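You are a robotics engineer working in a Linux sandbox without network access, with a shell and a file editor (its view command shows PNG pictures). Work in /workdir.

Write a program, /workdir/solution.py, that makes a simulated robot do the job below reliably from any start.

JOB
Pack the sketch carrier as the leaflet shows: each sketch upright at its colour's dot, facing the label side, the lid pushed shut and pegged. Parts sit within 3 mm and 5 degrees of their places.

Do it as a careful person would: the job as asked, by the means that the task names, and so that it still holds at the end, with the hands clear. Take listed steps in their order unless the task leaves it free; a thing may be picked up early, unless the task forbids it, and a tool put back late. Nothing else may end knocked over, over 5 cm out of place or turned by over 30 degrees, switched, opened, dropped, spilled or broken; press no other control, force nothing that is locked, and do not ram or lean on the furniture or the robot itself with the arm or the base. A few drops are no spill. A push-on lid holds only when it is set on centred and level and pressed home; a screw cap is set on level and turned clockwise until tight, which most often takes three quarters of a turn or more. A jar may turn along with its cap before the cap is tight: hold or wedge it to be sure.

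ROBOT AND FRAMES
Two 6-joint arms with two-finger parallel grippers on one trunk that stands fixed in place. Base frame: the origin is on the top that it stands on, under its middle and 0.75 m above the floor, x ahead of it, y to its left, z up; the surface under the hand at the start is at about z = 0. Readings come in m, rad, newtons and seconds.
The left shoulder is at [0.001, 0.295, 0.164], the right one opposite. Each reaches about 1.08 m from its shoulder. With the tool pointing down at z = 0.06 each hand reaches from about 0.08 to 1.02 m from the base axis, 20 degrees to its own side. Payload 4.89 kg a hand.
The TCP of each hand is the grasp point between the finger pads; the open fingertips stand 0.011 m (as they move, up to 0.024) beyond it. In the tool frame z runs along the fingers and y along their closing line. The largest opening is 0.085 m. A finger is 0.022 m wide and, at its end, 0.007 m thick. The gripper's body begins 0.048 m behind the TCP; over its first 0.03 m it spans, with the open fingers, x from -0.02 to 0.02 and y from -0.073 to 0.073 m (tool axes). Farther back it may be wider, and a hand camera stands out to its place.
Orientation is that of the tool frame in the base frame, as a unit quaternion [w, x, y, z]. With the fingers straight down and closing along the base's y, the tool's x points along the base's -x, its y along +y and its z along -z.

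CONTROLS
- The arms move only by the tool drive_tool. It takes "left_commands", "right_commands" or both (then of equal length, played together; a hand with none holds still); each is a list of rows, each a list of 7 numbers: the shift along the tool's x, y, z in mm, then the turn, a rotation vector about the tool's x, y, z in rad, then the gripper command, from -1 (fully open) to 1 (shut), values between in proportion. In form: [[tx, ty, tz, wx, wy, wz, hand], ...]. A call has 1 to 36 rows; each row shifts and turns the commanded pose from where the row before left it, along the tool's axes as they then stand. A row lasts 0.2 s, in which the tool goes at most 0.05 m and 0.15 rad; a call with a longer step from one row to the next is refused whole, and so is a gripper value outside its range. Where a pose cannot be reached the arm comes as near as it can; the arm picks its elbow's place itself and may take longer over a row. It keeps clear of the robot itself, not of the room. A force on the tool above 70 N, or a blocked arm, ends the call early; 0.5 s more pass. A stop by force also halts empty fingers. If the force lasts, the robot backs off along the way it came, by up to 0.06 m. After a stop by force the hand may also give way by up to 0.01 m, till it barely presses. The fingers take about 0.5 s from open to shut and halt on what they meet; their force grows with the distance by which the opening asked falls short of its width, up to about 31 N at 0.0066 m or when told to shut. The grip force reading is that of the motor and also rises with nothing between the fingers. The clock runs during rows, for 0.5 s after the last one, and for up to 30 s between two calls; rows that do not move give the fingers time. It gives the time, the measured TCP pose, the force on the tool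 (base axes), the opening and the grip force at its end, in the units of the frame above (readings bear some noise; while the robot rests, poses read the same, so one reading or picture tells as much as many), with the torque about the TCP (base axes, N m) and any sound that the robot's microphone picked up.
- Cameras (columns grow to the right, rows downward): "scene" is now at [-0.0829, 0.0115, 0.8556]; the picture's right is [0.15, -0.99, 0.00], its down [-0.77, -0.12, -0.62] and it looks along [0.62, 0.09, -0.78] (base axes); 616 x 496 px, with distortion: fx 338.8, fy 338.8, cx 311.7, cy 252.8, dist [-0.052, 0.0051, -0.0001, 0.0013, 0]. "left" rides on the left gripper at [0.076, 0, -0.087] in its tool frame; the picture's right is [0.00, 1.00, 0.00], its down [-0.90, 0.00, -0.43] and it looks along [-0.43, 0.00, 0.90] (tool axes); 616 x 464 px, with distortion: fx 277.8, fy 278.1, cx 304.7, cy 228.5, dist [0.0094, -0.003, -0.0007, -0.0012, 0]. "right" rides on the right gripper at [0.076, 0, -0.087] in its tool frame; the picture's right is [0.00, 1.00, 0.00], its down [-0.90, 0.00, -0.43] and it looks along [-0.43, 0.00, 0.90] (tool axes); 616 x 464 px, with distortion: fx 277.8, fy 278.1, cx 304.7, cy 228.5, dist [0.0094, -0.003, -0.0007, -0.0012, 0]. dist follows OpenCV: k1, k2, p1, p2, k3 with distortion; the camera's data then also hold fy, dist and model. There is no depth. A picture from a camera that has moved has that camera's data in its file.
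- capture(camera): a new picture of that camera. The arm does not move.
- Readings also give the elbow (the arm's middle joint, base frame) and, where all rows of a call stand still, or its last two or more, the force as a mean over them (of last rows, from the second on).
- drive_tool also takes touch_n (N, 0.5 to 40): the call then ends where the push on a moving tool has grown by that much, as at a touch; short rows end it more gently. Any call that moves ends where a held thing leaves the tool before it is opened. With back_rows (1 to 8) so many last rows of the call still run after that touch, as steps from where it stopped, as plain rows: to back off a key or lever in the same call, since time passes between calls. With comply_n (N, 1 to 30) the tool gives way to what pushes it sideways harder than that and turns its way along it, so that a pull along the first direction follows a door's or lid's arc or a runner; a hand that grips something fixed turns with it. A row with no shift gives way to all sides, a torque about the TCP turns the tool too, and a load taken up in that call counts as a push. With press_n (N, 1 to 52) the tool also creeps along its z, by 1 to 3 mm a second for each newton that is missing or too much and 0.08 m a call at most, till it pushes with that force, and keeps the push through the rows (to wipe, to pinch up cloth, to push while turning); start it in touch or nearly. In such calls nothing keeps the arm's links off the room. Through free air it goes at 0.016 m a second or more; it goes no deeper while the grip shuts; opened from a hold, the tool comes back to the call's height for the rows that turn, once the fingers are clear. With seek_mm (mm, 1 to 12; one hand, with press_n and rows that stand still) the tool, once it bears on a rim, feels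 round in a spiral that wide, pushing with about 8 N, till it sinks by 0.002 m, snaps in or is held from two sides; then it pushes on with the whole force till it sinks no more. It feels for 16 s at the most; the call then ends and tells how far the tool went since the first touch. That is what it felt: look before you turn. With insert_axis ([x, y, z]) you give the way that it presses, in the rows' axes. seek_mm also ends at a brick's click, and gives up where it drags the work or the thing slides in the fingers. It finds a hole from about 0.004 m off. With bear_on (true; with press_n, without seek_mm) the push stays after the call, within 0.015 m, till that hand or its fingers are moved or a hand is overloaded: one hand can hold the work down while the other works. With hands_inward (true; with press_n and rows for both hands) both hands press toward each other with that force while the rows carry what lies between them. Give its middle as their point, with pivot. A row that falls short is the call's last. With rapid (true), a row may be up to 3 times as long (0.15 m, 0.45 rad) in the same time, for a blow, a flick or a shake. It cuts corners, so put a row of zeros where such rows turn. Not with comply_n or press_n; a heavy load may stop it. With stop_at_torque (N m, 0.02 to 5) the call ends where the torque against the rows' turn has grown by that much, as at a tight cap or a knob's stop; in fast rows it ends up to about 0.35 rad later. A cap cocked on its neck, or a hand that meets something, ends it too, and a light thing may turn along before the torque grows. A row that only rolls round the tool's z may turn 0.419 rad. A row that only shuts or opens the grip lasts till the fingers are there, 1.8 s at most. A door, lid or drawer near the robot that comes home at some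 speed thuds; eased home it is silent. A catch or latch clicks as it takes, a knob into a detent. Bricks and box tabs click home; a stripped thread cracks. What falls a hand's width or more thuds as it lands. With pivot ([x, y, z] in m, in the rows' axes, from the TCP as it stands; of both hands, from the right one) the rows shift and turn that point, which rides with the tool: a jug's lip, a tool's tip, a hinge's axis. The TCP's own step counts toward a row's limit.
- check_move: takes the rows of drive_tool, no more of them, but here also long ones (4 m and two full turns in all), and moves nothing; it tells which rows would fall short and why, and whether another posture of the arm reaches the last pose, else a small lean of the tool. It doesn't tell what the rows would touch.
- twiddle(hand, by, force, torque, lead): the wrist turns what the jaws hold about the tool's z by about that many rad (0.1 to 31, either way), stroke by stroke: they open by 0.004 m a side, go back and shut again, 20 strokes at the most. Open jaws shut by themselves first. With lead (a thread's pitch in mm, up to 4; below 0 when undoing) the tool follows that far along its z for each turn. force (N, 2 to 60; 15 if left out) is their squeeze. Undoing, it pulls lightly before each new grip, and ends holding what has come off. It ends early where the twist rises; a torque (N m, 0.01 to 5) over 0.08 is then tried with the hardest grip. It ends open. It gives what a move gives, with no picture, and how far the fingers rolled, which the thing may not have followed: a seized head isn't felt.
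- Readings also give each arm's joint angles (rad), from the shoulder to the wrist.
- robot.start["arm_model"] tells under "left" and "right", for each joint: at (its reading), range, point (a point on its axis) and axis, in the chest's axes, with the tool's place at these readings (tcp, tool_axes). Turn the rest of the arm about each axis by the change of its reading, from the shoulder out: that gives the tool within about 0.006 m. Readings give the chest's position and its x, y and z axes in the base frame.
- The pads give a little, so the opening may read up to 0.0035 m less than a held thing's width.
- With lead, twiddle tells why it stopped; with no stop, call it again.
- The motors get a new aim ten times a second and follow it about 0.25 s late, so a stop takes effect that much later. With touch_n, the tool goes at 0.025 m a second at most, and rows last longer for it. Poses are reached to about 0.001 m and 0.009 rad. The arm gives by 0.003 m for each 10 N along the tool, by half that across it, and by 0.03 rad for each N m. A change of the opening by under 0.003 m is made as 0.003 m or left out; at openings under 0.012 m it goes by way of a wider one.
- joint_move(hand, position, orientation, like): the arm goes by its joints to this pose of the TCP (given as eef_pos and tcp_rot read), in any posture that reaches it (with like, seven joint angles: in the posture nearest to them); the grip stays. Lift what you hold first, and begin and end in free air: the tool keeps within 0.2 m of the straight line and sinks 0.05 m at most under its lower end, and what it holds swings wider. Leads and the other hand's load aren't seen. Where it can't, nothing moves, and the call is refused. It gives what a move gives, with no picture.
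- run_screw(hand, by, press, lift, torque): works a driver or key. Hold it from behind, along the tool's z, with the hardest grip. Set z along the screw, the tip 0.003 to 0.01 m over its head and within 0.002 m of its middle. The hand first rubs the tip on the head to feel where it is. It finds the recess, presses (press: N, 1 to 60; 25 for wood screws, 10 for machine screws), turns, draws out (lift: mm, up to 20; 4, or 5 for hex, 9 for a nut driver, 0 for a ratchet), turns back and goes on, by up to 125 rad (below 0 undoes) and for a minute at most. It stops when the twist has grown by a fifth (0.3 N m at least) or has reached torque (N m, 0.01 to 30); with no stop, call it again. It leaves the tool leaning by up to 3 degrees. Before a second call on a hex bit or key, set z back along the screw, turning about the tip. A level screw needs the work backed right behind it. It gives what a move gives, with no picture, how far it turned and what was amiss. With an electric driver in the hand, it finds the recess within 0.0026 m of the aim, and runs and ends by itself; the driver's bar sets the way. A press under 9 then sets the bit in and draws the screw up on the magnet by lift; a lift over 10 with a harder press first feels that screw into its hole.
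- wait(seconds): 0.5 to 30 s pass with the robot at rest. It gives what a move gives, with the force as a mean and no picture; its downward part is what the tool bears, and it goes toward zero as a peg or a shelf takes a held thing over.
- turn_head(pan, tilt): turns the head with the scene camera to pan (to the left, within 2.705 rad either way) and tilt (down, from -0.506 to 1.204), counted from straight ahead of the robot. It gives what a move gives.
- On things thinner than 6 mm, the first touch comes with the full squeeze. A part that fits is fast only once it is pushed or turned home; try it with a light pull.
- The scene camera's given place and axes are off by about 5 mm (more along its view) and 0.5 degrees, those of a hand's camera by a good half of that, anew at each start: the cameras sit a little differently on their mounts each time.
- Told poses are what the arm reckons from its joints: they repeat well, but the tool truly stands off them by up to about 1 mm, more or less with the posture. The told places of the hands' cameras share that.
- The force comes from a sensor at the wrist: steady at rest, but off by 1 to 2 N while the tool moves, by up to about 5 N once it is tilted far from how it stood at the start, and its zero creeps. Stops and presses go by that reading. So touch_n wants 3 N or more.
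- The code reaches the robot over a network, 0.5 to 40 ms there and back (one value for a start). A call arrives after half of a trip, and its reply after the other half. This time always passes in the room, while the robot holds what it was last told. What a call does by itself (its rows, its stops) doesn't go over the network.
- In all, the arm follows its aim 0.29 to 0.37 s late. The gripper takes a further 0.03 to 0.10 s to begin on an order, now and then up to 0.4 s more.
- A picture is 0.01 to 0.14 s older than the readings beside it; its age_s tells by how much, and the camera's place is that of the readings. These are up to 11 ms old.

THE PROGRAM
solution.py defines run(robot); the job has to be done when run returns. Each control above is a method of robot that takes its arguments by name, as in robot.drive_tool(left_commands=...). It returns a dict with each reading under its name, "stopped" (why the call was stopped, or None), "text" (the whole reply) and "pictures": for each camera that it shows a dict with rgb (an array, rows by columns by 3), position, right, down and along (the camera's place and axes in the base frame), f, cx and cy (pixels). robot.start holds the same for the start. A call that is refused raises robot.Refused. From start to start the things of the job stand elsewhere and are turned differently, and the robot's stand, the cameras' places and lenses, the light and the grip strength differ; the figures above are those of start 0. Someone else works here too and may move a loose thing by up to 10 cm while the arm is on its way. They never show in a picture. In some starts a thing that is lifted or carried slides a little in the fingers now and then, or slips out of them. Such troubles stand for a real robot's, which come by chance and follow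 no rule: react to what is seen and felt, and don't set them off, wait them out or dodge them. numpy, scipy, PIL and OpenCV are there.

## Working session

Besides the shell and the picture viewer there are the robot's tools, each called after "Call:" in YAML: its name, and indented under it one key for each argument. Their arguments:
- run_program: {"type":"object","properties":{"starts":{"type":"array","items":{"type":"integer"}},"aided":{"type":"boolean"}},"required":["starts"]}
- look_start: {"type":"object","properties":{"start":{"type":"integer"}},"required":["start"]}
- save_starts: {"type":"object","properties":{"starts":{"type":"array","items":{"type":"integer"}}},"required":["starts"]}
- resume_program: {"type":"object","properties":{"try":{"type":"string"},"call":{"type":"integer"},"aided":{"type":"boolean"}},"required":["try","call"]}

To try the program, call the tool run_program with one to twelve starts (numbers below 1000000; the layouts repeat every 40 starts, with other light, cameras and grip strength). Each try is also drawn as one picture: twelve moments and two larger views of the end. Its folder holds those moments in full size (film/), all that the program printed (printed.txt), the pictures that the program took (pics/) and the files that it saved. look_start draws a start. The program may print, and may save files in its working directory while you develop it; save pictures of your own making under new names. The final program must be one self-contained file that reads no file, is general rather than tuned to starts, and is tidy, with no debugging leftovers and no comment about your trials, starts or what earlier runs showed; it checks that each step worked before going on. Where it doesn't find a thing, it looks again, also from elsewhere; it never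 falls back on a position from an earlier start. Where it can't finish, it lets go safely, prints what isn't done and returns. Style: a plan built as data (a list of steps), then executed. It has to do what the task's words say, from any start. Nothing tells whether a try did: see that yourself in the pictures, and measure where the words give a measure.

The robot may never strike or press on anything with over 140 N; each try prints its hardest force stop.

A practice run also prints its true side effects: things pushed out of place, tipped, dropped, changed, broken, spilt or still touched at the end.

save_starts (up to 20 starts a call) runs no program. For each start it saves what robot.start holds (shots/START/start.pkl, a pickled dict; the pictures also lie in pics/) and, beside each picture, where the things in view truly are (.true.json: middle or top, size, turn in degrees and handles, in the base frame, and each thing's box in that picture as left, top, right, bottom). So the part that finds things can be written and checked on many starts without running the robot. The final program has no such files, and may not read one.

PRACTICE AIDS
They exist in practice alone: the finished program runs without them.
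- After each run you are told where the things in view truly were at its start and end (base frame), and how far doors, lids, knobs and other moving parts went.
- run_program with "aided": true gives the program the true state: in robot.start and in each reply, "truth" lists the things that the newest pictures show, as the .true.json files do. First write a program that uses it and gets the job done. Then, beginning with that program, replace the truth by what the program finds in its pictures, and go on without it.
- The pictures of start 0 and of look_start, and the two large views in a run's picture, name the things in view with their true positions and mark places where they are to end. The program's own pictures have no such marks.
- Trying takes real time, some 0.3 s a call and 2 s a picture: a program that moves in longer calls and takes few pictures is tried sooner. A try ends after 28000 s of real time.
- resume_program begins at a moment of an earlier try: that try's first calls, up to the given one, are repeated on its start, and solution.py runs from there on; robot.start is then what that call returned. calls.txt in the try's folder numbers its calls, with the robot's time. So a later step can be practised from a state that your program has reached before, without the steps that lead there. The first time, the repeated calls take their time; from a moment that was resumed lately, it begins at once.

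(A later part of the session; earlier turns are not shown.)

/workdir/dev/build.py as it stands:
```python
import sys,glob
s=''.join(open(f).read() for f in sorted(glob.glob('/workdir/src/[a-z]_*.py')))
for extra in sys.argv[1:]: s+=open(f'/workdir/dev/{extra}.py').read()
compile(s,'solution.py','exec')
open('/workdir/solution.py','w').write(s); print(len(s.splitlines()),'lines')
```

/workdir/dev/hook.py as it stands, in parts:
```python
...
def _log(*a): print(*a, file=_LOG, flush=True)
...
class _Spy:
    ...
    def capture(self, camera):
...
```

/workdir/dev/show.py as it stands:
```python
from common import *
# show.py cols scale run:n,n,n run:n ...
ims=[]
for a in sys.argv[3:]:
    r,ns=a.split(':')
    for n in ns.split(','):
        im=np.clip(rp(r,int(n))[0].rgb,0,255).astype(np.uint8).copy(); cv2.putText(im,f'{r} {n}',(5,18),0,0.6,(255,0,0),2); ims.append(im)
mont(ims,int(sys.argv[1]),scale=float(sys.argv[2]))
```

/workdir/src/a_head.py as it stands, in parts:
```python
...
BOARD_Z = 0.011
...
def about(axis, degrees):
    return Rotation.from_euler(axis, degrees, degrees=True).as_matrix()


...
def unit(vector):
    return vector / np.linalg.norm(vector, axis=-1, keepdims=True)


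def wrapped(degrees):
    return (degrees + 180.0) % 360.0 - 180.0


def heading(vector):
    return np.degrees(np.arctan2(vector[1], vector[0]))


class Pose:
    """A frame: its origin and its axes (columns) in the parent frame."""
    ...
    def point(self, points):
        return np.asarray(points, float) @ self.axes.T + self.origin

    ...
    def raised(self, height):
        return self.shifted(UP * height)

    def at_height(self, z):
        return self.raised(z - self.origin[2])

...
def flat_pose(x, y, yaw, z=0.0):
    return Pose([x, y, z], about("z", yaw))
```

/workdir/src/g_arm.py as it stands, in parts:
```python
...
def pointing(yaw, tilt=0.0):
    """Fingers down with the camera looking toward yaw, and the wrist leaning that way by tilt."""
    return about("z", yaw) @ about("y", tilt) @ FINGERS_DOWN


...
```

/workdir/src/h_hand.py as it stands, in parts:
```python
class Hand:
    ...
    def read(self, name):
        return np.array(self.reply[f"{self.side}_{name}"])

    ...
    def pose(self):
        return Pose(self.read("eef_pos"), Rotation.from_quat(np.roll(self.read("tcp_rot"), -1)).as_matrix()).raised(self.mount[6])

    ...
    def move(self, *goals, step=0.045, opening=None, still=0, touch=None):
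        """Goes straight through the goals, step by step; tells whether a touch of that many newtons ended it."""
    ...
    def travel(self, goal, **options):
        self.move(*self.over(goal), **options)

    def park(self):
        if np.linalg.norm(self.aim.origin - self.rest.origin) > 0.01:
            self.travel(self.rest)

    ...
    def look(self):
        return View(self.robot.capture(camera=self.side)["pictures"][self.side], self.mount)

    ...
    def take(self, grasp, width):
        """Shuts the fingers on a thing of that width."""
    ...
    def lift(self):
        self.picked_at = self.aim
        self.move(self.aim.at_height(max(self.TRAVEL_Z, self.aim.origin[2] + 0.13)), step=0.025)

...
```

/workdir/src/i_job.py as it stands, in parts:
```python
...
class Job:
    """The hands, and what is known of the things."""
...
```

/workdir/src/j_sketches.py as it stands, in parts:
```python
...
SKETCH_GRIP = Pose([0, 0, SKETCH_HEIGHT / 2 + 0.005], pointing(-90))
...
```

Call:
run_program:
  starts: [16,17,19,20,21,22,23,24,25,26,27,28]
  aided: true

```text
start 16: the program ran to its end; ended at 367 s after 205 calls; force stops 0; side effects: none; picture: runs/017_start16/film.png
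truly, at the start (base frame, m): pink sea sketch middle [0.511, -0.27, 0.056], turned 90.0 degrees; yellow sea sketch middle [0.401, 0.305, 0.056], turned 90.0 degrees; blue sea sketch middle [0.401, -0.27, 0.056], turned 90.0 degrees; green sea sketch middle [0.511, 0.305, 0.056], turned 90.0 degrees; orange sea sketch middle [0.621, -0.27, 0.056], turned 90.0 degrees; purple sea sketch middle [0.621, 0.305, 0.056], turned 90.0 degrees; sliding lid middle [0.557, 0.131, 0.023], turned 100.0 degrees; locking peg middle [0.619, -0.182, 0.027], turned -179.0 degrees; sketch carrier middle [0.465, -0.044, 0.065], turned 90.0 degrees; sketch carrier work board middle [0.5, 0.0, 0.015], turned 90.0 degrees
truly, at the end (base frame, m): pink sea sketch middle [0.521, -0.058, 0.062], turned 91.0 degrees; yellow sea sketch middle [0.502, -0.058, 0.062], turned 91.0 degrees; blue sea sketch middle [0.481, -0.057, 0.062], turned 91.0 degrees; green sea sketch middle [0.461, -0.058, 0.062], turned 91.0 degrees; orange sea sketch middle [0.441, -0.059, 0.062], turned 91.0 degrees; purple sea sketch middle [0.421, -0.059, 0.062], turned 91.0 degrees; sliding lid middle [0.471, -0.049, 0.122], turned 91.0 degrees; locking peg middle [0.471, 0.014, 0.113], turned -179.0 degrees; sketch carrier leaflet middle [0.197, 0.092, 0.133], turned 90.0 degrees
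The carrier is packed, shut and pegged.

start 17: the program ran to its end; ended at 362 s after 205 calls; force stops 0; side effects: none; picture: runs/017_start17/film.png
truly, at the start (base frame, m): pink sea sketch middle [0.561, -0.22, 0.056], turned 90.0 degrees; yellow sea sketch middle [0.451, 0.355, 0.056], turned 90.0 degrees; blue sea sketch middle [0.451, -0.22, 0.056], turned 90.0 degrees; green sea sketch middle [0.561, 0.355, 0.056], turned 90.0 degrees; orange sea sketch middle [0.671, -0.22, 0.056], turned 90.0 degrees; purple sea sketch middle [0.671, 0.355, 0.056], turned 90.0 degrees; sliding lid middle [0.638, 0.186, 0.023], turned 90.0 degrees; locking peg middle [0.71, -0.091, 0.027], turned -37.0 degrees; sketch carrier middle [0.515, 0.006, 0.065], turned 90.0 degrees; sketch carrier work board middle [0.55, 0.05, 0.015], turned 90.0 degrees; sketch carrier leaflet middle [0.243, 0.146, 0.133], turned 95.0 degrees
truly, at the end (base frame, m): pink sea sketch middle [0.567, -0.007, 0.062], turned 91.0 degrees; yellow sea sketch middle [0.546, -0.006, 0.062], turned 91.0 degrees; blue sea sketch middle [0.526, -0.007, 0.062], turned 91.0 degrees; green sea sketch middle [0.506, -0.007, 0.062], turned 91.0 degrees; orange sea sketch middle [0.486, -0.008, 0.062], turned 91.0 degrees; purple sea sketch middle [0.466, -0.008, 0.062], turned 91.0 degrees; sliding lid middle [0.516, 0.002, 0.122], turned 91.0 degrees; sketch carrier leaflet middle [0.243, 0.146, 0.133], turned 95.0 degrees
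The carrier is packed, shut and pegged.

start 19: the program ran to its end; ended at 353 s after 205 calls; force stops 0; side effects: none; picture: runs/017_start19/film.png
truly, at the start (base frame, m): pink sea sketch middle [0.561, -0.22, 0.056], turned 90.0 degrees; yellow sea sketch middle [0.451, 0.355, 0.056], turned 90.0 degrees; blue sea sketch middle [0.451, -0.22, 0.056], turned 90.0 degrees; green sea sketch middle [0.561, 0.355, 0.056], turned 90.0 degrees; orange sea sketch middle [0.671, -0.22, 0.056], turned 90.0 degrees; purple sea sketch middle [0.671, 0.355, 0.056], turned 90.0 degrees; sliding lid middle [0.638, 0.186, 0.023], turned 90.0 degrees; locking peg middle [0.64, -0.023, 0.027], turned -2.0 degrees; sketch carrier middle [0.515, 0.006, 0.065], turned 90.0 degrees; sketch carrier work board middle [0.55, 0.05, 0.015], turned 90.0 degrees; sketch carrier leaflet middle [0.247, -0.001, 0.133], turned 85.0 degrees
truly, at the end (base frame, m): pink sea sketch middle [0.568, -0.008, 0.062], turned 91.0 degrees; yellow sea sketch middle [0.549, -0.008, 0.062], turned 91.0 degrees; blue sea sketch middle [0.529, -0.009, 0.062], turned 91.0 degrees; green sea sketch middle [0.509, -0.009, 0.062], turned 91.0 degrees; orange sea sketch middle [0.488, -0.009, 0.062], turned 91.0 degrees; purple sea sketch middle [0.468, -0.01, 0.062], turned 91.0 degrees; sliding lid middle [0.518, 0.001, 0.122], turned 91.0 degrees; locking peg middle [0.518, 0.064, 0.113], turned 87.0 degrees
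The carrier is packed, shut and pegged.

start 20: the program ran to its end; ended at 364 s after 205 calls; force stops 0; side effects: none; picture: runs/017_start20/film.png
truly, at the start (base frame, m): pink sea sketch middle [0.611, -0.32, 0.056], turned 90.0 degrees; yellow sea sketch middle [0.501, 0.255, 0.056], turned 90.0 degrees; blue sea sketch middle [0.501, -0.32, 0.056], turned 90.0 degrees; green sea sketch middle [0.611, 0.255, 0.056], turned 90.0 degrees; orange sea sketch middle [0.721, -0.32, 0.056], turned 90.0 degrees; purple sea sketch middle [0.721, 0.255, 0.056], turned 90.0 degrees; sliding lid middle [0.688, 0.086, 0.023], turned 90.0 degrees; locking peg middle [0.778, -0.164, 0.016], turned 15.0 degrees; sketch carrier middle [0.565, -0.094, 0.065], turned 90.0 degrees; sketch carrier work board middle [0.6, -0.05, 0.015], turned 90.0 degrees; sketch carrier leaflet middle [0.287, -0.142, 0.133], turned 89.0 degrees
truly, at the end (base frame, m): pink sea sketch middle [0.62, -0.107, 0.062], turned 90.0 degrees; yellow sea sketch middle [0.6, -0.108, 0.062], turned 91.0 degrees; blue sea sketch middle [0.58, -0.108, 0.062], turned 91.0 degrees; green sea sketch middle [0.56, -0.109, 0.062], turned 91.0 degrees; orange sea sketch middle [0.539, -0.107, 0.062], turned 91.0 degrees; purple sea sketch middle [0.52, -0.108, 0.062], turned 91.0 degrees; sliding lid middle [0.57, -0.099, 0.122], turned 91.0 degrees; locking peg middle [0.57, -0.035, 0.113], turned 15.0 degrees; sketch carrier leaflet middle [0.287, -0.142, 0.133], turned 89.0 degrees
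The carrier is packed, shut and pegged.

start 21: the program ran to its end; ended at 330 s after 178 calls; force stops 0; side effects: none; picture: runs/017_start21/film.png
truly, at the start (base frame, m): pink sea sketch middle [0.511, -0.27, 0.056], turned 90.0 degrees; yellow sea sketch middle [0.401, 0.305, 0.056], turned 90.0 degrees; blue sea sketch middle [0.401, -0.27, 0.056], turned 90.0 degrees; green sea sketch middle [0.511, 0.305, 0.056], turned 90.0 degrees; orange sea sketch middle [0.621, -0.27, 0.056], turned 90.0 degrees; purple sea sketch middle [0.621, 0.305, 0.056], turned 90.0 degrees; sliding lid middle [0.588, 0.136, 0.023], turned 90.0 degrees; locking peg middle [0.541, -0.182, 0.027], turned -162.0 degrees; sketch carrier middle [0.465, -0.044, 0.065], turned 90.0 degrees; sketch carrier work board middle [0.5, 0.0, 0.015], turned 90.0 degrees; sketch carrier leaflet middle [0.195, 0.099, 0.133], turned 91.0 degrees
truly, at the end (base frame, m): pink sea sketch middle [0.521, -0.051, 0.062], turned 91.0 degrees; yellow sea sketch middle [0.501, -0.051, 0.062], turned 91.0 degrees; blue sea sketch middle [0.482, -0.051, 0.062], turned 91.0 degrees; green sea sketch middle [0.462, -0.052, 0.062], turned 91.0 degrees; orange sea sketch middle [0.568, -0.27, 0.021], turned 90.0 degrees; purple sea sketch middle [0.621, 0.305, 0.056], turned 90.0 degrees; sliding lid middle [0.588, 0.136, 0.023], turned 90.0 degrees; locking peg middle [0.541, -0.182, 0.027], turned -162.0 degrees; sketch carrier leaflet middle [0.195, 0.099, 0.133], turned 91.0 degrees
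pack the orange sketch: it slipped out of the right hand
pack the orange sketch: it doesn't show
pack the orange sketch: it doesn't show
pack the orange sketch: it doesn't show
Not done: pack the orange sketch; pack the purple sketch; slide the lid shut; peg the lid; take the hands away

start 22: the program ran to its end; ended at 320 s after 179 calls; force stops 0; side effects: none; picture: runs/017_start22/film.png
truly, at the start (base frame, m): pink sea sketch middle [0.561, -0.22, 0.056], turned 90.0 degrees; yellow sea sketch middle [0.451, 0.355, 0.056], turned 90.0 degrees; blue sea sketch middle [0.451, -0.22, 0.056], turned 90.0 degrees; green sea sketch middle [0.561, 0.355, 0.056], turned 90.0 degrees; orange sea sketch middle [0.671, -0.22, 0.056], turned 90.0 degrees; purple sea sketch middle [0.671, 0.355, 0.056], turned 90.0 degrees; sliding lid middle [0.657, 0.19, 0.023], turned 163.0 degrees; locking peg middle [0.725, -0.14, 0.016], turned -107.0 degrees; sketch carrier middle [0.515, 0.006, 0.065], turned 90.0 degrees; sketch carrier work board middle [0.55, 0.05, 0.015], turned 90.0 degrees; sketch carrier leaflet middle [0.227, 0.099, 0.133], turned 89.0 degrees
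truly, at the end (base frame, m): pink sea sketch middle [0.569, -0.001, 0.062], turned 91.0 degrees; yellow sea sketch middle [0.548, -0.002, 0.062], turned 91.0 degrees; blue sea sketch middle [0.528, -0.002, 0.062], turned 91.0 degrees; green sea sketch middle [0.509, -0.002, 0.062], turned 91.0 degrees; orange sea sketch middle [0.565, -0.148, 0.025], turned 98.0 degrees; purple sea sketch middle [0.671, 0.355, 0.056], turned 90.0 degrees; sliding lid middle [0.657, 0.19, 0.023], turned 163.0 degrees; locking peg middle [0.725, -0.14, 0.016], turned -107.0 degrees; sketch carrier leaflet middle [0.227, 0.099, 0.133], turned 89.0 degrees
pack the orange sketch: it slipped out of the right hand
pack the orange sketch: it doesn't show
pack the orange sketch: it doesn't show
pack the orange sketch: it doesn't show
Not done: pack the orange sketch; pack the purple sketch; slide the lid shut; peg the lid; take the hands away

start 23: the program ran to its end; ended at 431 s after 236 calls; force stops 0; side effects: none; picture: runs/017_start23/film.png
truly, at the start (base frame, m): pink sea sketch middle [0.611, -0.32, 0.056], turned 90.0 degrees; yellow sea sketch middle [0.501, 0.255, 0.056], turned 90.0 degrees; blue sea sketch middle [0.501, -0.32, 0.056], turned 90.0 degrees; green sea sketch middle [0.611, 0.255, 0.056], turned 90.0 degrees; orange sea sketch middle [0.721, -0.32, 0.056], turned 90.0 degrees; purple sea sketch middle [0.721, 0.255, 0.056], turned 90.0 degrees; sliding lid middle [0.688, 0.086, 0.023], turned 90.0 degrees; locking peg middle [0.731, -0.138, 0.027], turned 146.0 degrees; sketch carrier middle [0.565, -0.094, 0.065], turned 90.0 degrees; sketch carrier work board middle [0.6, -0.05, 0.015], turned 90.0 degrees; sketch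 carrier leaflet middle [0.274, -0.048, 0.133], turned 85.0 degrees
truly, at the end (base frame, m): pink sea sketch middle [0.62, -0.107, 0.062], turned 91.0 degrees; yellow sea sketch middle [0.6, -0.107, 0.062], turned 91.0 degrees; blue sea sketch middle [0.581, -0.107, 0.062], turned 91.0 degrees; green sea sketch middle [0.561, -0.107, 0.062], turned 91.0 degrees; orange sea sketch middle [0.54, -0.107, 0.062], turned 91.0 degrees; purple sea sketch middle [0.52, -0.107, 0.062], turned 91.0 degrees; sliding lid middle [0.57, -0.097, 0.122], turned 91.0 degrees; locking peg middle [0.57, -0.034, 0.113], turned 146.0 degrees; sketch carrier leaflet middle [0.274, -0.048, 0.133], turned 85.0 degrees
pack the yellow sketch: it slipped out of the left hand
pack the orange sketch: it slipped out of the right hand
The carrier is packed, shut and pegged.

start 24: the program ran to its end; ended at 363 s after 205 calls; force stops 0; side effects: none; picture: runs/017_start24/film.png
truly, at the start (base frame, m): pink sea sketch middle [0.611, -0.17, 0.056], turned 90.0 degrees; yellow sea sketch middle [0.501, 0.405, 0.056], turned 90.0 degrees; blue sea sketch middle [0.501, -0.17, 0.056], turned 90.0 degrees; green sea sketch middle [0.611, 0.405, 0.056], turned 90.0 degrees; orange sea sketch middle [0.721, -0.17, 0.056], turned 90.0 degrees; purple sea sketch middle [0.721, 0.405, 0.056], turned 90.0 degrees; sliding lid middle [0.731, 0.242, 0.023], turned 175.0 degrees; locking peg middle [0.661, -0.071, 0.027], turned -27.0 degrees; sketch carrier middle [0.565, 0.056, 0.065], turned 90.0 degrees; sketch carrier work board middle [0.6, 0.1, 0.015], turned 90.0 degrees; sketch carrier leaflet middle [0.274, 0.0, 0.133], turned 82.0 degrees
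truly, at the end (base frame, m): pink sea sketch middle [0.624, 0.042, 0.062], turned 92.0 degrees; yellow sea sketch middle [0.603, 0.042, 0.062], turned 92.0 degrees; blue sea sketch middle [0.584, 0.041, 0.062], turned 92.0 degrees; green sea sketch middle [0.564, 0.041, 0.062], turned 92.0 degrees; orange sea sketch middle [0.543, 0.04, 0.062], turned 92.0 degrees; purple sea sketch middle [0.524, 0.039, 0.062], turned 92.0 degrees; sliding lid middle [0.574, 0.05, 0.122], turned 92.0 degrees; locking peg middle [0.572, 0.114, 0.113], turned -30.0 degrees
The carrier is packed, shut and pegged.

start 25: the program ran to its end; ended at 392 s after 219 calls; force stops 0; side effects: none; picture: runs/017_start25/film.png
truly, at the start (base frame, m): pink sea sketch middle [0.561, -0.22, 0.056], turned 90.0 degrees; yellow sea sketch middle [0.451, 0.355, 0.056], turned 90.0 degrees; blue sea sketch middle [0.451, -0.22, 0.056], turned 90.0 degrees; green sea sketch middle [0.561, 0.355, 0.056], turned 90.0 degrees; orange sea sketch middle [0.671, -0.22, 0.056], turned 90.0 degrees; purple sea sketch middle [0.671, 0.355, 0.056], turned 90.0 degrees; sliding lid middle [0.638, 0.186, 0.023], turned 90.0 degrees; locking peg middle [0.623, -0.132, 0.027], turned -102.0 degrees; sketch carrier middle [0.515, 0.006, 0.065], turned 90.0 degrees; sketch carrier work board middle [0.55, 0.05, 0.015], turned 90.0 degrees; sketch carrier leaflet middle [0.218, 0.014, 0.133], turned 80.0 degrees; blue t-shirt middle [0.508, -0.741, 0.01], its own corners (two of the hem, then the upper outer ends) [[0.708, -0.892, 0.002], [0.685, -0.58, 0.002], [0.396, -0.529, 0.004], [0.411, -0.914, 0.001]], the middle of its top edge [0.4, -0.742, 0.002], 56% lying open
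truly, at the end (base frame, m): pink sea sketch middle [0.568, -0.007, 0.062], turned 91.0 degrees; yellow sea sketch middle [0.547, -0.008, 0.062], turned 91.0 degrees; blue sea sketch middle [0.527, -0.008, 0.062], turned 91.0 degrees; green sea sketch middle [0.508, -0.007, 0.062], turned 91.0 degrees; orange sea sketch middle [0.488, -0.008, 0.062], turned 91.0 degrees; purple sea sketch middle [0.467, -0.008, 0.062], turned 91.0 degrees; sliding lid middle [0.517, 0.002, 0.122], turned 91.0 degrees; locking peg middle [0.517, 0.065, 0.113], turned -101.0 degrees
slide the lid shut: the fingers missed it
The carrier is packed, shut and pegged.

start 26: the program ran to its end; ended at 350 s after 205 calls; force stops 0; side effects: none; picture: runs/017_start26/film.png
truly, at the start (base frame, m): pink sea sketch middle [0.561, -0.27, 0.056], turned 90.0 degrees; yellow sea sketch middle [0.451, 0.305, 0.056], turned 90.0 degrees; blue sea sketch middle [0.451, -0.27, 0.056], turned 90.0 degrees; green sea sketch middle [0.561, 0.305, 0.056], turned 90.0 degrees; orange sea sketch middle [0.671, -0.27, 0.056], turned 90.0 degrees; purple sea sketch middle [0.671, 0.305, 0.056], turned 90.0 degrees; sliding lid middle [0.638, 0.136, 0.023], turned 90.0 degrees; locking peg middle [0.672, -0.155, 0.027], turned 59.0 degrees; sketch carrier middle [0.515, -0.044, 0.065], turned 90.0 degrees; sketch carrier leaflet middle [0.243, 0.094, 0.133], turned 92.0 degrees; sketch carrier work board middle [0.55, 0.0, 0.015], turned 90.0 degrees
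truly, at the end (base frame, m): pink sea sketch middle [0.573, -0.054, 0.062], turned 92.0 degrees; yellow sea sketch middle [0.554, -0.055, 0.062], turned 92.0 degrees; blue sea sketch middle [0.533, -0.056, 0.062], turned 92.0 degrees; green sea sketch middle [0.514, -0.057, 0.062], turned 92.0 degrees; orange sea sketch middle [0.493, -0.057, 0.062], turned 92.0 degrees; purple sea sketch middle [0.473, -0.058, 0.062], turned 92.0 degrees; sliding lid middle [0.524, -0.047, 0.122], turned 92.0 degrees; locking peg middle [0.522, 0.016, 0.113], turned 14.0 degrees; sketch carrier leaflet middle [0.243, 0.094, 0.133], turned 92.0 degrees
The carrier is packed, shut and pegged.

start 27: the program ran to its end; ended at 378 s after 207 calls; force stops 0; side effects: none; picture: runs/017_start27/film.png
truly, at the start (base frame, m): pink sea sketch middle [0.561, -0.17, 0.056], turned 90.0 degrees; yellow sea sketch middle [0.451, 0.405, 0.056], turned 90.0 degrees; blue sea sketch middle [0.451, -0.17, 0.056], turned 90.0 degrees; green sea sketch middle [0.561, 0.405, 0.056], turned 90.0 degrees; orange sea sketch middle [0.671, -0.17, 0.056], turned 90.0 degrees; purple sea sketch middle [0.671, 0.405, 0.056], turned 90.0 degrees; sliding lid middle [0.638, 0.236, 0.023], turned 90.0 degrees; locking peg middle [0.704, -0.011, 0.027], turned -67.0 degrees; sketch carrier middle [0.515, 0.056, 0.065], turned 90.0 degrees; sketch carrier work board middle [0.55, 0.1, 0.015], turned 90.0 degrees; sketch carrier leaflet middle [0.235, 0.152, 0.133], turned 93.0 degrees
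truly, at the end (base frame, m): pink sea sketch middle [0.569, 0.044, 0.062], turned 92.0 degrees; yellow sea sketch middle [0.549, 0.044, 0.062], turned 92.0 degrees; blue sea sketch middle [0.529, 0.043, 0.062], turned 92.0 degrees; green sea sketch middle [0.509, 0.042, 0.062], turned 92.0 degrees; orange sea sketch middle [0.489, 0.042, 0.062], turned 92.0 degrees; purple sea sketch middle [0.469, 0.042, 0.062], turned 92.0 degrees; sliding lid middle [0.519, 0.052, 0.122], turned 92.0 degrees; locking peg middle [0.517, 0.116, 0.113], turned -67.0 degrees; sketch carrier leaflet middle [0.237, 0.153, 0.133], turned 93.0 degrees
The carrier is packed, shut and pegged.

start 28: the program ran to its end; ended at 354 s after 207 calls; force stops 0; side effects: none; picture: runs/017_start28/film.png
truly, at the start (base frame, m): pink sea sketch middle [0.611, -0.22, 0.056], turned 90.0 degrees; yellow sea sketch middle [0.501, 0.355, 0.056], turned 90.0 degrees; blue sea sketch middle [0.501, -0.22, 0.056], turned 90.0 degrees; green sea sketch middle [0.611, 0.355, 0.056], turned 90.0 degrees; orange sea sketch middle [0.721, -0.22, 0.056], turned 90.0 degrees; purple sea sketch middle [0.721, 0.355, 0.056], turned 90.0 degrees; sliding lid middle [0.68, 0.19, 0.023], turned 13.0 degrees; locking peg middle [0.652, -0.121, 0.027], turned 130.0 degrees; sketch carrier leaflet middle [0.291, 0.034, 0.133], turned 91.0 degrees; sketch carrier middle [0.565, 0.006, 0.065], turned 90.0 degrees; sketch carrier work board middle [0.6, 0.05, 0.015], turned 90.0 degrees
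truly, at the end (base frame, m): pink sea sketch middle [0.62, -0.006, 0.062], turned 92.0 degrees; yellow sea sketch middle [0.6, -0.007, 0.062], turned 92.0 degrees; blue sea sketch middle [0.58, -0.007, 0.062], turned 92.0 degrees; green sea sketch middle [0.56, -0.008, 0.062], turned 92.0 degrees; orange sea sketch middle [0.54, -0.009, 0.062], turned 92.0 degrees; purple sea sketch middle [0.52, -0.009, 0.062], turned 92.0 degrees; sliding lid middle [0.57, 0.002, 0.122], turned 92.0 degrees; locking peg middle [0.568, 0.065, 0.113], turned 130.0 degrees; sketch carrier leaflet middle [0.291, 0.034, 0.133], turned 91.0 degrees
The carrier is packed, shut and pegged.
```

```bash
cd /workdir; for r in 015_start1 015_start7 015_start10 017_start21 017_start22 017_start23; do echo "## $r"; grep -n -B2 "left the tool" runs/$r/log.txt | cut -c1-210; done; grep -n -A12 "left the tool" runs/017_start21/log.txt | grep PIC | cut -c1-200;  grep -n -A12 "left the tool" runs/017_start22/log.txt | grep PIC | cut -c1-200
```

```text
## 015_start1
197- 238.4 l pack_sketch/take_sketch/take [722.7 405.5 106. ] e[-0.8 -0.3 -0.4] r[-0.2  0.5 -0.1] F[-1.9 -0.3  1. ] gap2.7  
198- 240.2 l pack_sketch/take_sketch/lift [722.7 405.5 240. ] e[ 0.1 -0.4  0.1] r[-0.1  0.1 -0.2] F[ 0.9 -0.1 -0.2] gap2.7  
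199: 242.5 l pack_sketch/insert_sketch/watch_carrier [526.6  35.8 240. ] e[ 55.  103.6  -0.1] r[ 0.1  0.1 -0.7] F[-0.6  0.4  0.3] gap0.0 stopped in row 9 (left hand): the held thing left the tool; the commanded
## 015_start7
222- 264.7 l slide_lid_in/take/reach_for [587.9 204.9  40. ] e[ 0.  -0.  -0.8] r[-0.1 -0.  -0.3] F[0.1 0.5 0.1] gap39.9  
223- 266.5 l shut_lid/slide_lid_in/take [587.9 204.9  40. ] e[ 0.1  0.1 -0.3] r[ 0.1  0.  -0.3] F[ 0.2  0.7 -0.2] gap18.2  
224: 268.7 l shut_lid/slide_lid_in/lift [587.9 204.9 240. ] e[ 0.1 -0.1 -0.7] r[-0.1 -0.1 -0.3] F[ 0.1  0.3 -0.8] gap0.0 stopped in row 8 (left hand): the held thing left the tool; the commanded pose is now the
## 015_start10
76-  88.2 l take_sketch/take/reach_for [502.4 353.5 106. ] e[-0.   0.   0.2] r[0.1 0.  0. ] F[ 0.2 -0.1  0.5] gap40.0  
77-  90.1 l pack_sketch/take_sketch/take [502.4 353.5 106. ] e[-0.5 -0.3  0.2] r[0.2 0.4 0. ] F[-2.5  0.1  1.1] gap3.2  
78:  91.5 l pack_sketch/take_sketch/lift [502.4 353.5 240. ] e[ -0.4  -0.2 -41.1] r[ 0.1  0.  -0.1] F[-0.1 -0.2  0.2] gap0.0 stopped in row 5 (left hand): the held thing left the tool; the commanded pose is now
## 017_start21
166- 201.8 r take_sketch/take/reach_for [ 623.  -270.6  106. ] e[-0.2 -0.1  0. ] r[-0.1 -0.1 -0. ] F[ 0.  -0.3  0. ] gap40.0  
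167- 203.8 r pack_sketch/take_sketch/take [ 623.  -270.6  106. ] e[-1.1 -0.1 -0.2] r[-0.1  0.4 -0. ] F[-3.5 -0.6  1. ] gap3.3  
168: 205.4 r pack_sketch/take_sketch/lift [ 623.  -270.6  240. ] e[ -0.1   0.  -19. ] r[-0.1 -0.1  0.1] F[-0.6 -0.3 -0.7] gap0.0 stopped in row 6 (right hand): the held thing left the tool; the commanded pose i
## 017_start22
167- 196.1 r pack_sketch/take_sketch/take [ 672.3 -219.7  106. ] e[-0.6  0.  -0.1] r[-0.   0.5  0.1] F[-2.7  0.4  0.4] gap3.1  
168- 197.9 r pack_sketch/take_sketch/lift [ 672.3 -219.7  240. ] e[-0.2  0.2 -0.4] r[-0.   0.2  0.2] F[-0.2  0.7 -0.3] gap2.9  
169: 199.7 r pack_sketch/insert_sketch/watch_carrier [487.  -12.4 240. ] e[ 54.8 -61.4  -0.3] r[-0.3 -0.2 -0.4] F[ 0.4 -0.1 -0.7] gap0.0 stopped in row 7 (right hand): the held thing left the tool; the commande
## 017_start23
76-  87.7 l take_sketch/take/reach_for [501.8 255.7 106. ] e[0.  0.2 0.1] r[-0.1 -0.1  0.2] F[-0.4  0.1 -0.2] gap40.5  
77-  89.6 l pack_sketch/take_sketch/take [501.8 255.7 106. ] e[-0.4  0.2  0.2] r[-0.   0.2 -0.2] F[-2.5  0.4  0. ] gap2.8  
78:  91.1 l pack_sketch/take_sketch/lift [501.8 255.7 240. ] e[  0.5   0.2 -41. ] r[-0.  -0.2 -0.3] F[-0.4  1.  -1.8] gap0.0 stopped in row 5 (left hand): the held thing left the tool; the commanded pose is now
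--
187- 227.1 r take_sketch/take/reach_for [ 722.2 -320.7  106. ] e[ 0.4 -0.6  0.3] r[-0.  -0.2 -0.3] F[0.1 0.3 0. ] gap40.0  
188- 228.8 r pack_sketch/take_sketch/take [ 722.2 -320.7  106. ] e[-1.  -0.5  0.1] r[-0.   0.2  0. ] F[-1.7  0.2  0.5] gap2.8  
189: 230.2 r pack_sketch/take_sketch/lift [ 722.2 -320.7  240. ] e[ -0.2   0.  -40.6] r[-0.  -0.2  0. ] F[ 0.   0.4 -0.1] gap0.0 stopped in row 5 (right hand): the held thing left the tool; the commanded pose i
173-   PIC 32 left sketch_is_packed/watch_carrier/look TRUTH orange [ 568. -270.   21.] y90.0 t101
176-   PIC 33 scene sketch_spots/pictures/scene TRUTH 
179-   PIC 34 scene sketch_spots/pictures/scene TRUTH 
174-   PIC 32 left sketch_is_packed/watch_carrier/look TRUTH orange [ 565. -148.   25.] y98.0 t90
177-   PIC 33 scene sketch_spots/pictures/scene TRUTH 
180-   PIC 34 scene sketch_spots/pictures/scene TRUTH 
```

```bash
cd /workdir; grep -n -A45 "left the tool" runs/017_start21/log.txt | cut -c1-170 | grep -v "watch_carrier \[" | head -40; echo; grep -n -A25 "left the tool" runs/017_start22/log.txt | cut -c1-170| head -26; cd dev; python3 show.py 3 0.7 017_start21:32,34,35 017_start22:32,34,35
```

```text
168: 205.4 r pack_sketch/take_sketch/lift [ 623.  -270.6  240. ] e[ -0.1   0.  -19. ] r[-0.1 -0.1  0.1] F[-0.6 -0.3 -0.7] gap0.0 stopped in row 6 (right hand): the held t
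169- 207.2 r clear_hands/clear/release [ 622.9 -270.6  221. ] e[0.  0.  0.2] r[0. 0. 0.] F[-0.2  0.  -1. ] gap9.9  
170- 208.9 r clear_hands/clear/release [ 622.9 -270.6  261. ] e[ 0.3  0.  -0.2] r[0. 0. 0.] F[-0.5 -0.2 -0.6] gap9.9  
171- 211.8 r clear_hands/clear/park [ 360. -340.  380.] e[-0.6  0.3 -0.1] r[-0.1 -0.1 -0.1] F[-0.3 -0.3 -0.6] gap9.9  
173-   PIC 32 left sketch_is_packed/watch_carrier/look TRUTH orange [ 568. -270.   21.] y90.0 t101
174-      fit_carrier 6 [471.6 -44.9   0. ] y1.0 t0.0,0.0
175-      edge_shows False
176-   PIC 33 scene sketch_spots/pictures/scene TRUTH 
177-      spot_sketch orange [1136.9   89.2   11. ]
178- 219.4 l sketch_spots/pictures/park [360. 340. 380.] e[-0.9  0.1 -1. ] r[-0.2 -0.3  0.1] F[-0.2  0.2  0. ] gap60.1  
179-   PIC 34 scene sketch_spots/pictures/scene TRUTH 
180-      spot_sketch orange 
181- 223.6 l sketch_spots/pictures/overviews [520.  50. 420.] e[ 0.   0.4 -0.1] r[ 0.2  0.1 -0.2] F[ 0.1  0.5 -0.1] gap60.1  
182-   PIC 35 left pictures/overviews/look TRUTH 
183-      spot_sketch orange 
184- 227.3 l overviews/use/park [360. 340. 380.] e[-0.1  0.3 -0.2] r[-0.2 -0.1  0.1] F[ 0.1  0.1 -0.2] gap60.1  
185- 231.5 r sketch_spots/pictures/overviews [ 620. -120.  420.] e[-0.3  0.1 -0.6] r[ 0.   0.  -0.1] F[-0.4 -0.3 -0.6] gap9.9  
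186-   PIC 36 right pictures/overviews/look TRUTH 
187-      spot_sketch orange 
188- 235.2 r overviews/use/park [ 360. -340.  380.] e[-0.4  0.4  0.7] r[ 0.1  0.2 -0.2] F[-0.8  0.  -0.2] gap9.9  
189- 239.4 l sketch_spots/pictures/overviews [620. 250. 420.] e[-0.2 -0.3 -0.4] r[ 0.1  0.2 -0.1] F[-0.3  0.2 -0.1] gap60.1  
190-   PIC 37 left pictures/overviews/look TRUTH 
191-      spot_sketch orange 
192- 243.1 l overviews/use/park [360. 340. 380.] e[-0.2 -0.2  0.2] r[-0.3 -0.  -0. ] F[-0.3  0.   0.2] gap60.1  
193- 247.3 r sketch_spots/pictures/overviews [ 460. -250.  420.] e[ 0.4 -0.6  0.1] r[ 0.1  0.  -0.1] F[-0.9 -0.9 -0.5] gap9.9  
194-   PIC 38 right pictures/overviews/look TRUTH 
195-      spot_sketch orange 
196- 251.1 r clear_hands/clear/park [ 360. -340.  380.] e[-0.1 -0.1 -0.3] r[-0.   0.2 -0.1] F[-0.7 -0.2  0.3] gap9.9  
198-   PIC 39 left sketch_is_packed/watch_carrier/look TRUTH 
199-      fit_carrier 6 [471.3 -44.8   0. ] y1.0 t0.0,0.0
200-      edge_shows False
201-   PIC 40 scene sketch_spots/pictures/scene TRUTH 
202-      spot_sketch orange [1134.8 -300.4   11. ] | [1135.7   79.5   11. ]
203- 258.6 l sketch_spots/pictures/park [360. 340. 380.] e[-0.5  0.  -0.1] r[-0.1 -0.1  0.2] F[ 0.2  0.  -0.7] gap60.1  
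204-   PIC 41 scene sketch_spots/pictures/scene TRUTH 
205-      spot_sketch orange 
206- 262.8 l sketch_spots/pictures/overviews [520.  50. 420.] e[ 0.   0.3 -0.4] r[0.3 0.1 0.3] F[ 0.1  0.5 -0.5] gap60.1  
207-   PIC 42 left pictures/overviews/look TRUTH 
208-      spot_sketch orange 
209- 266.6 l overviews/use/park [360. 340. 380.] e[0.  0.1 0.1] r[-0.1 -0.2 -0. ] F[ 0.5  0.1 -0.2] gap60.1  

169: 199.7 r pack_sketch/insert_sketch/watch_carrier [487.  -12.4 240. ] e[ 54.8 -61.4  -0.3] r[-0.3 -0.2 -0.4] F[ 0.4 -0.1 -0.7] gap0.0 stopped in row 7 (right hand): th
170- 201.3 r clear_hands/clear/release [541.8 -73.8 239.7] e[-0.1  0.1  0. ] r[ 0.1  0.1 -0. ] F[0.4 0.2 0. ] gap9.9  
171- 202.8 r clear_hands/clear/release [541.8 -73.8 279.7] e[-0.5  0.2  0. ] r[ 0.1  0.1 -0. ] F[ 0.   0.5 -0.6] gap9.9  
172- 205.8 r clear_hands/clear/park [ 360. -340.  380.] e[-0.5  0.   0.1] r[ 0.2  0.2 -0. ] F[ 0.1  0.8 -0.5] gap9.9  
173- 209.5 l pack_sketch/sketch_is_packed/watch_carrier [486.7   4.1 210. ] e[-0.8  0.1 -0.8] r[ 0.2 -0.1 -0.1] F[ 0.2 -0.3  0.3] gap60.1  
174-   PIC 32 left sketch_is_packed/watch_carrier/look TRUTH orange [ 565. -148.   25.] y98.0 t90
175-      fit_carrier 6 [516.7   4.5   0. ] y0.9 t0.0,0.0
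176-      edge_shows False
177-   PIC 33 scene sketch_spots/pictures/scene TRUTH 
178-      spot_sketch orange 
179- 212.8 l sketch_spots/pictures/park [360. 340. 380.] e[0.7 0.  0.3] r[ 0.  -0.2 -0.3] F[ 0.4 -0.4  0.2] gap60.1  
180-   PIC 34 scene sketch_spots/pictures/scene TRUTH 
181-      spot_sketch orange 
182- 216.9 l sketch_spots/pictures/overviews [520.  50. 420.] e[ 0.8  0.1 -0.2] r[0.  0.1 0. ] F[-0.8  0.7 -0.8] gap60.1  
183-   PIC 35 left pictures/overviews/look TRUTH 
184-      spot_sketch orange 
185- 220.6 l overviews/use/park [360. 340. 380.] e[0.2 0.6 0.1] r[-0.   0.2 -0.2] F[-0.2  0.9  0. ] gap60.1  
186- 224.7 r sketch_spots/pictures/overviews [ 620. -120.  420.] e[ 0.1 -0.2 -0.7] r[ 0.  -0.1 -0.2] F[-0.4  0.1 -0.1] gap9.9  
187-   PIC 36 right pictures/overviews/look TRUTH 
188-      spot_sketch orange 
189- 228.3 r overviews/use/park [ 360. -340.  380.] e[ 0.4 -0.8 -0.2] r[ 0.1 -0.1 -0. ] F[0.1 0.2 0.4] gap9.9  
190- 232.4 l sketch_spots/pictures/overviews [620. 250. 420.] e[ 0.6  0.  -0.5] r[-0.2  0.1 -0.1] F[ 0.4  0.8 -0.2] gap60.1  
191-   PIC 37 left pictures/overviews/look TRUTH 
192-      spot_sketch orange 
193- 236.1 l overviews/use/park [360. 340. 380.] e[-0.4 -0.3  0.3] r[ 0.2 -0.1 -0. ] F[ 0.4  0.  -0.5] gap60.1  
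194- 240.1 r sketch_spots/pictures/overviews [ 460. -250.  420.] e[ 0.6 -0.2  0. ] r[-0.1 -0.3  0. ] F[-0.4 -0.1 -0.4] gap9.9  
```

View /workdir/dev/m.png

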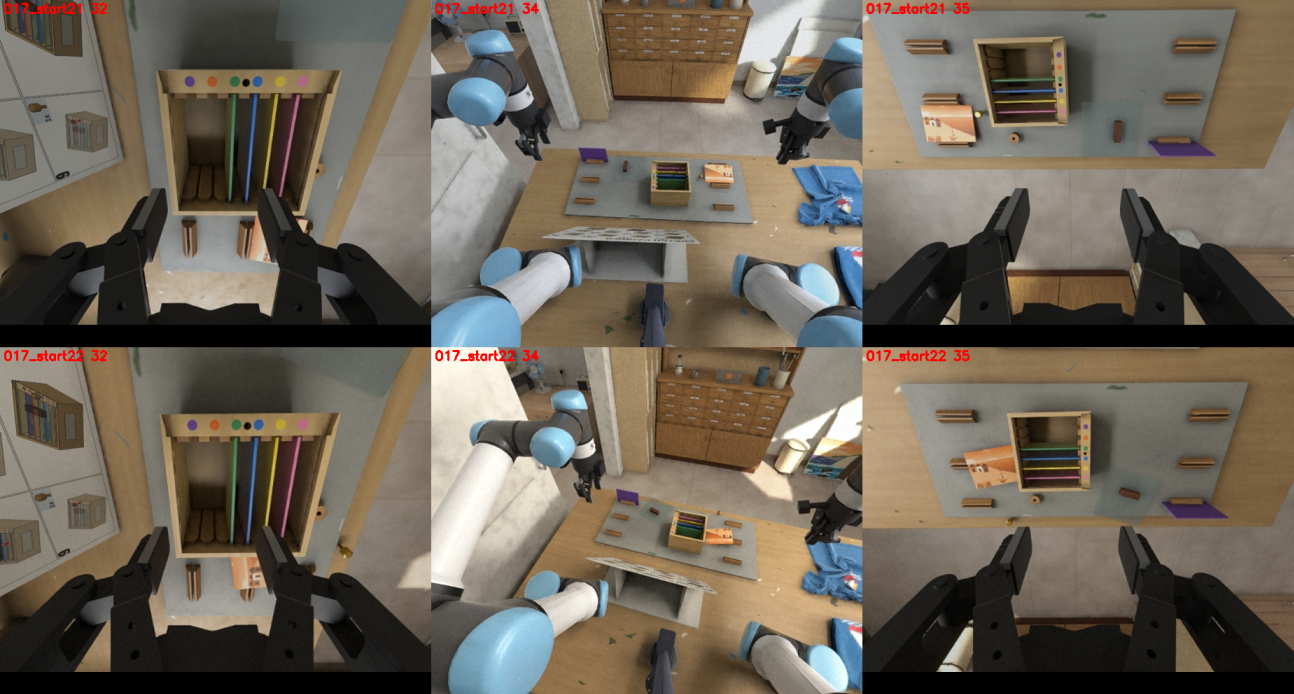

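```bash
cd /workdir; cat > dev/exp_corner.py <<'EOF'

def _truth(job, name, cam="scene"):
    r = job.robot.capture(camera=cam)
    for t in r["truth"]:
        if name in t["name"]: return t
def _exp(robot):
    job = Job(robot); job.carrier = flat_pose(0.5, 0, 0)
    job.right.park(); job.left.park()
    t = _truth(job, "green"); c = np.array(t["centre"]); h = job.left
    board = np.array(_truth(job, "work board")["centre"])
    g = Pose(c, np.eye(3)) * SKETCH_GRIP
    h.travel(g.raised(0.06), opening=0.04); h.take(g, 0.003); h.lift()
    foot = Pose([board[0] - 0.03, board[1] + 0.15, BOARD_Z + 0.004], about("y", -35))
    h.travel(foot * Pose([0, 0, 0.045]) * SKETCH_GRIP)
    h.move(opening=0.06, still=5); h.move(h.aim.raised(0.1)); h.park()
    for trial, (width, squeeze) in enumerate([(0.07, 0.004), (0.05, 0.1), (0.075, 0.1)]):
        t = _truth(job, "green"); _log("green", t)
        s = flat_pose(*t["centre"][:2], wrapped(2 * (t["yaw"] - 90)) / 2, BOARD_Z)
        corner = s.point([0.045, 0.0625, 0]); inward = s.axes @ unit(np.array([-1, -1, 0.]))
        tcp = Pose(corner + inward * (width / 2 - 0.011), pointing(heading(-inward)))
        h.travel(tcp.at_height(0.06), opening=0.085)
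        h.move(tcp.at_height(0.015), step=0.002, touch=4); z = h.pose.origin[2]
        h.move(h.aim.raised(0.0012), step=0.002)
        for op in np.arange(0.081, max(width - squeeze, 0.03) - 0.0001, -0.004):
            rise = 0.0135 * (np.sqrt(1 - (op / 0.1) ** 2) - np.sqrt(1 - 0.85 ** 2)) / (1 - np.sqrt(1 - 0.85 ** 2))
            h.move(h.aim.at_height(z + 0.001 + rise), opening=op, still=1); _log("op", op, h.read("grasp_force"))
        h.look()
        try: h.move(h.aim.raised(0.04), step=0.005)
        except Trouble as e: _log(e)
        h.look()
        h.move(h.aim.raised(-0.038), step=0.005); h.move(opening=0.085, still=3); h.move(h.aim.raised(0.1)); h.park()
def run(robot): _exp(_Spy(robot))
EOF
python3 dev/build.py hook exp_corner
```

```text
1471 lines
```

Call:
run_program:
  starts: [17]
  aided: true

```text
start 17: the program crashed; ended at 8 s after 4 calls; force stops 0; side effects: none; picture: runs/018_start17/film.png
truly, at the start (base frame, m): pink sea sketch middle [0.561, -0.22, 0.056], turned 90.0 degrees; yellow sea sketch middle [0.451, 0.355, 0.056], turned 90.0 degrees; blue sea sketch middle [0.451, -0.22, 0.056], turned 90.0 degrees; green sea sketch middle [0.561, 0.355, 0.056], turned 90.0 degrees; orange sea sketch middle [0.671, -0.22, 0.056], turned 90.0 degrees; purple sea sketch middle [0.671, 0.355, 0.056], turned 90.0 degrees; sliding lid middle [0.638, 0.186, 0.023], turned 90.0 degrees; locking peg middle [0.71, -0.091, 0.027], turned -37.0 degrees; sketch carrier middle [0.515, 0.006, 0.065], turned 90.0 degrees; sketch carrier work board middle [0.55, 0.05, 0.015], turned 90.0 degrees; sketch carrier leaflet middle [0.243, 0.146, 0.133], turned 95.0 degrees
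truly, at the end (base frame, m): pink sea sketch middle [0.561, -0.22, 0.056], turned 90.0 degrees; yellow sea sketch middle [0.451, 0.355, 0.056], turned 90.0 degrees; blue sea sketch middle [0.451, -0.22, 0.056], turned 90.0 degrees; green sea sketch middle [0.561, 0.355, 0.056], turned 90.0 degrees; orange sea sketch middle [0.671, -0.22, 0.056], turned 90.0 degrees; purple sea sketch middle [0.671, 0.355, 0.056], turned 90.0 degrees; sliding lid middle [0.638, 0.186, 0.023], turned 90.0 degrees; locking peg middle [0.71, -0.091, 0.027], turned -37.0 degrees; sketch carrier leaflet middle [0.243, 0.146, 0.133], turned 95.0 degrees
Traceback (most recent call last):
  File "solution.py", line 1471, in run
    def run(robot): _exp(_Spy(robot))
                    ~~~~^^^^^^^^^^^^^
  File "solution.py", line 1449, in _exp
    board = np.array(_truth(job, "work board")["centre"])
                     ~~~~~~~~~~~~~~~~~~~~~~~~~^^^^^^^^^^
TypeError: 'NoneType' object is not subscriptable
```

```bash
cd /workdir; sed -i 's/board = np.array(_truth(job, "work board")\["centre"\])/board = c - [0.011, 0.305, 0]/' dev/exp_corner.py; python3 dev/build.py hook exp_corner
```

```text
1471 lines
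```

Call:
run_program:
  starts: [17]
  aided: true

```text
start 17: the program crashed; ended at 122 s after 62 calls; force stops 0; side effects: carrier squall is still touched; picture: runs/019_start17/film.png
truly, at the start (base frame, m): pink sea sketch middle [0.561, -0.22, 0.056], turned 90.0 degrees; yellow sea sketch middle [0.451, 0.355, 0.056], turned 90.0 degrees; blue sea sketch middle [0.451, -0.22, 0.056], turned 90.0 degrees; green sea sketch middle [0.561, 0.355, 0.056], turned 90.0 degrees; orange sea sketch middle [0.671, -0.22, 0.056], turned 90.0 degrees; purple sea sketch middle [0.671, 0.355, 0.056], turned 90.0 degrees; sliding lid middle [0.638, 0.186, 0.023], turned 90.0 degrees; locking peg middle [0.71, -0.091, 0.027], turned -37.0 degrees; sketch carrier middle [0.515, 0.006, 0.065], turned 90.0 degrees; sketch carrier work board middle [0.55, 0.05, 0.015], turned 90.0 degrees; sketch carrier leaflet middle [0.243, 0.146, 0.133], turned 95.0 degrees
truly, at the end (base frame, m): pink sea sketch middle [0.56, -0.22, 0.056], turned 90.0 degrees; yellow sea sketch middle [0.45, 0.355, 0.056], turned 90.0 degrees; blue sea sketch middle [0.45, -0.22, 0.056], turned 90.0 degrees; green sea sketch middle [0.478, 0.192, 0.012], turned 89.0 degrees; orange sea sketch middle [0.67, -0.22, 0.056], turned 90.0 degrees; purple sea sketch middle [0.67, 0.355, 0.056], turned 90.0 degrees; sliding lid middle [0.638, 0.186, 0.023], turned 90.0 degrees; sketch carrier work board middle [0.55, 0.05, 0.015], turned 90.0 degrees; sketch carrier middle [0.515, 0.006, 0.065], turned 90.0 degrees; sketch carrier leaflet middle [0.223, 0.144, 0.133], turned 96.0 degrees
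Traceback (most recent call last):
  File "solution.py", line 1471, in run
    def run(robot): _exp(_Spy(robot))
                    ~~~~^^^^^^^^^^^^^
  File "solution.py", line 1465, in _exp
    h.move(h.aim.at_height(z + 0.001 + rise), opening=op, still=1); _log("op", op, h.read("grasp_force"))
    ~~~~~~^^^^^^^^^^^^^^^^^^^^^^^^^^^^^^^^^^^^^^^^^^^^^^^^^^^^^^^^
  File "solution.py", line 1393, in _move
    return _old_move(self, *goals, **k)
  File "solution.py", line 799, in move
    return self.stopped(self.reply["stopped"])
           ~~~~~~~~~~~~^^^^^^^^^^^^^^^^^^^^^^^
  File "solution.py", line 805, in stopped
    raise Dropped(f"it slipped out of the {self.side} hand")
<run_path>.Dropped: it slipped out of the left hand
```

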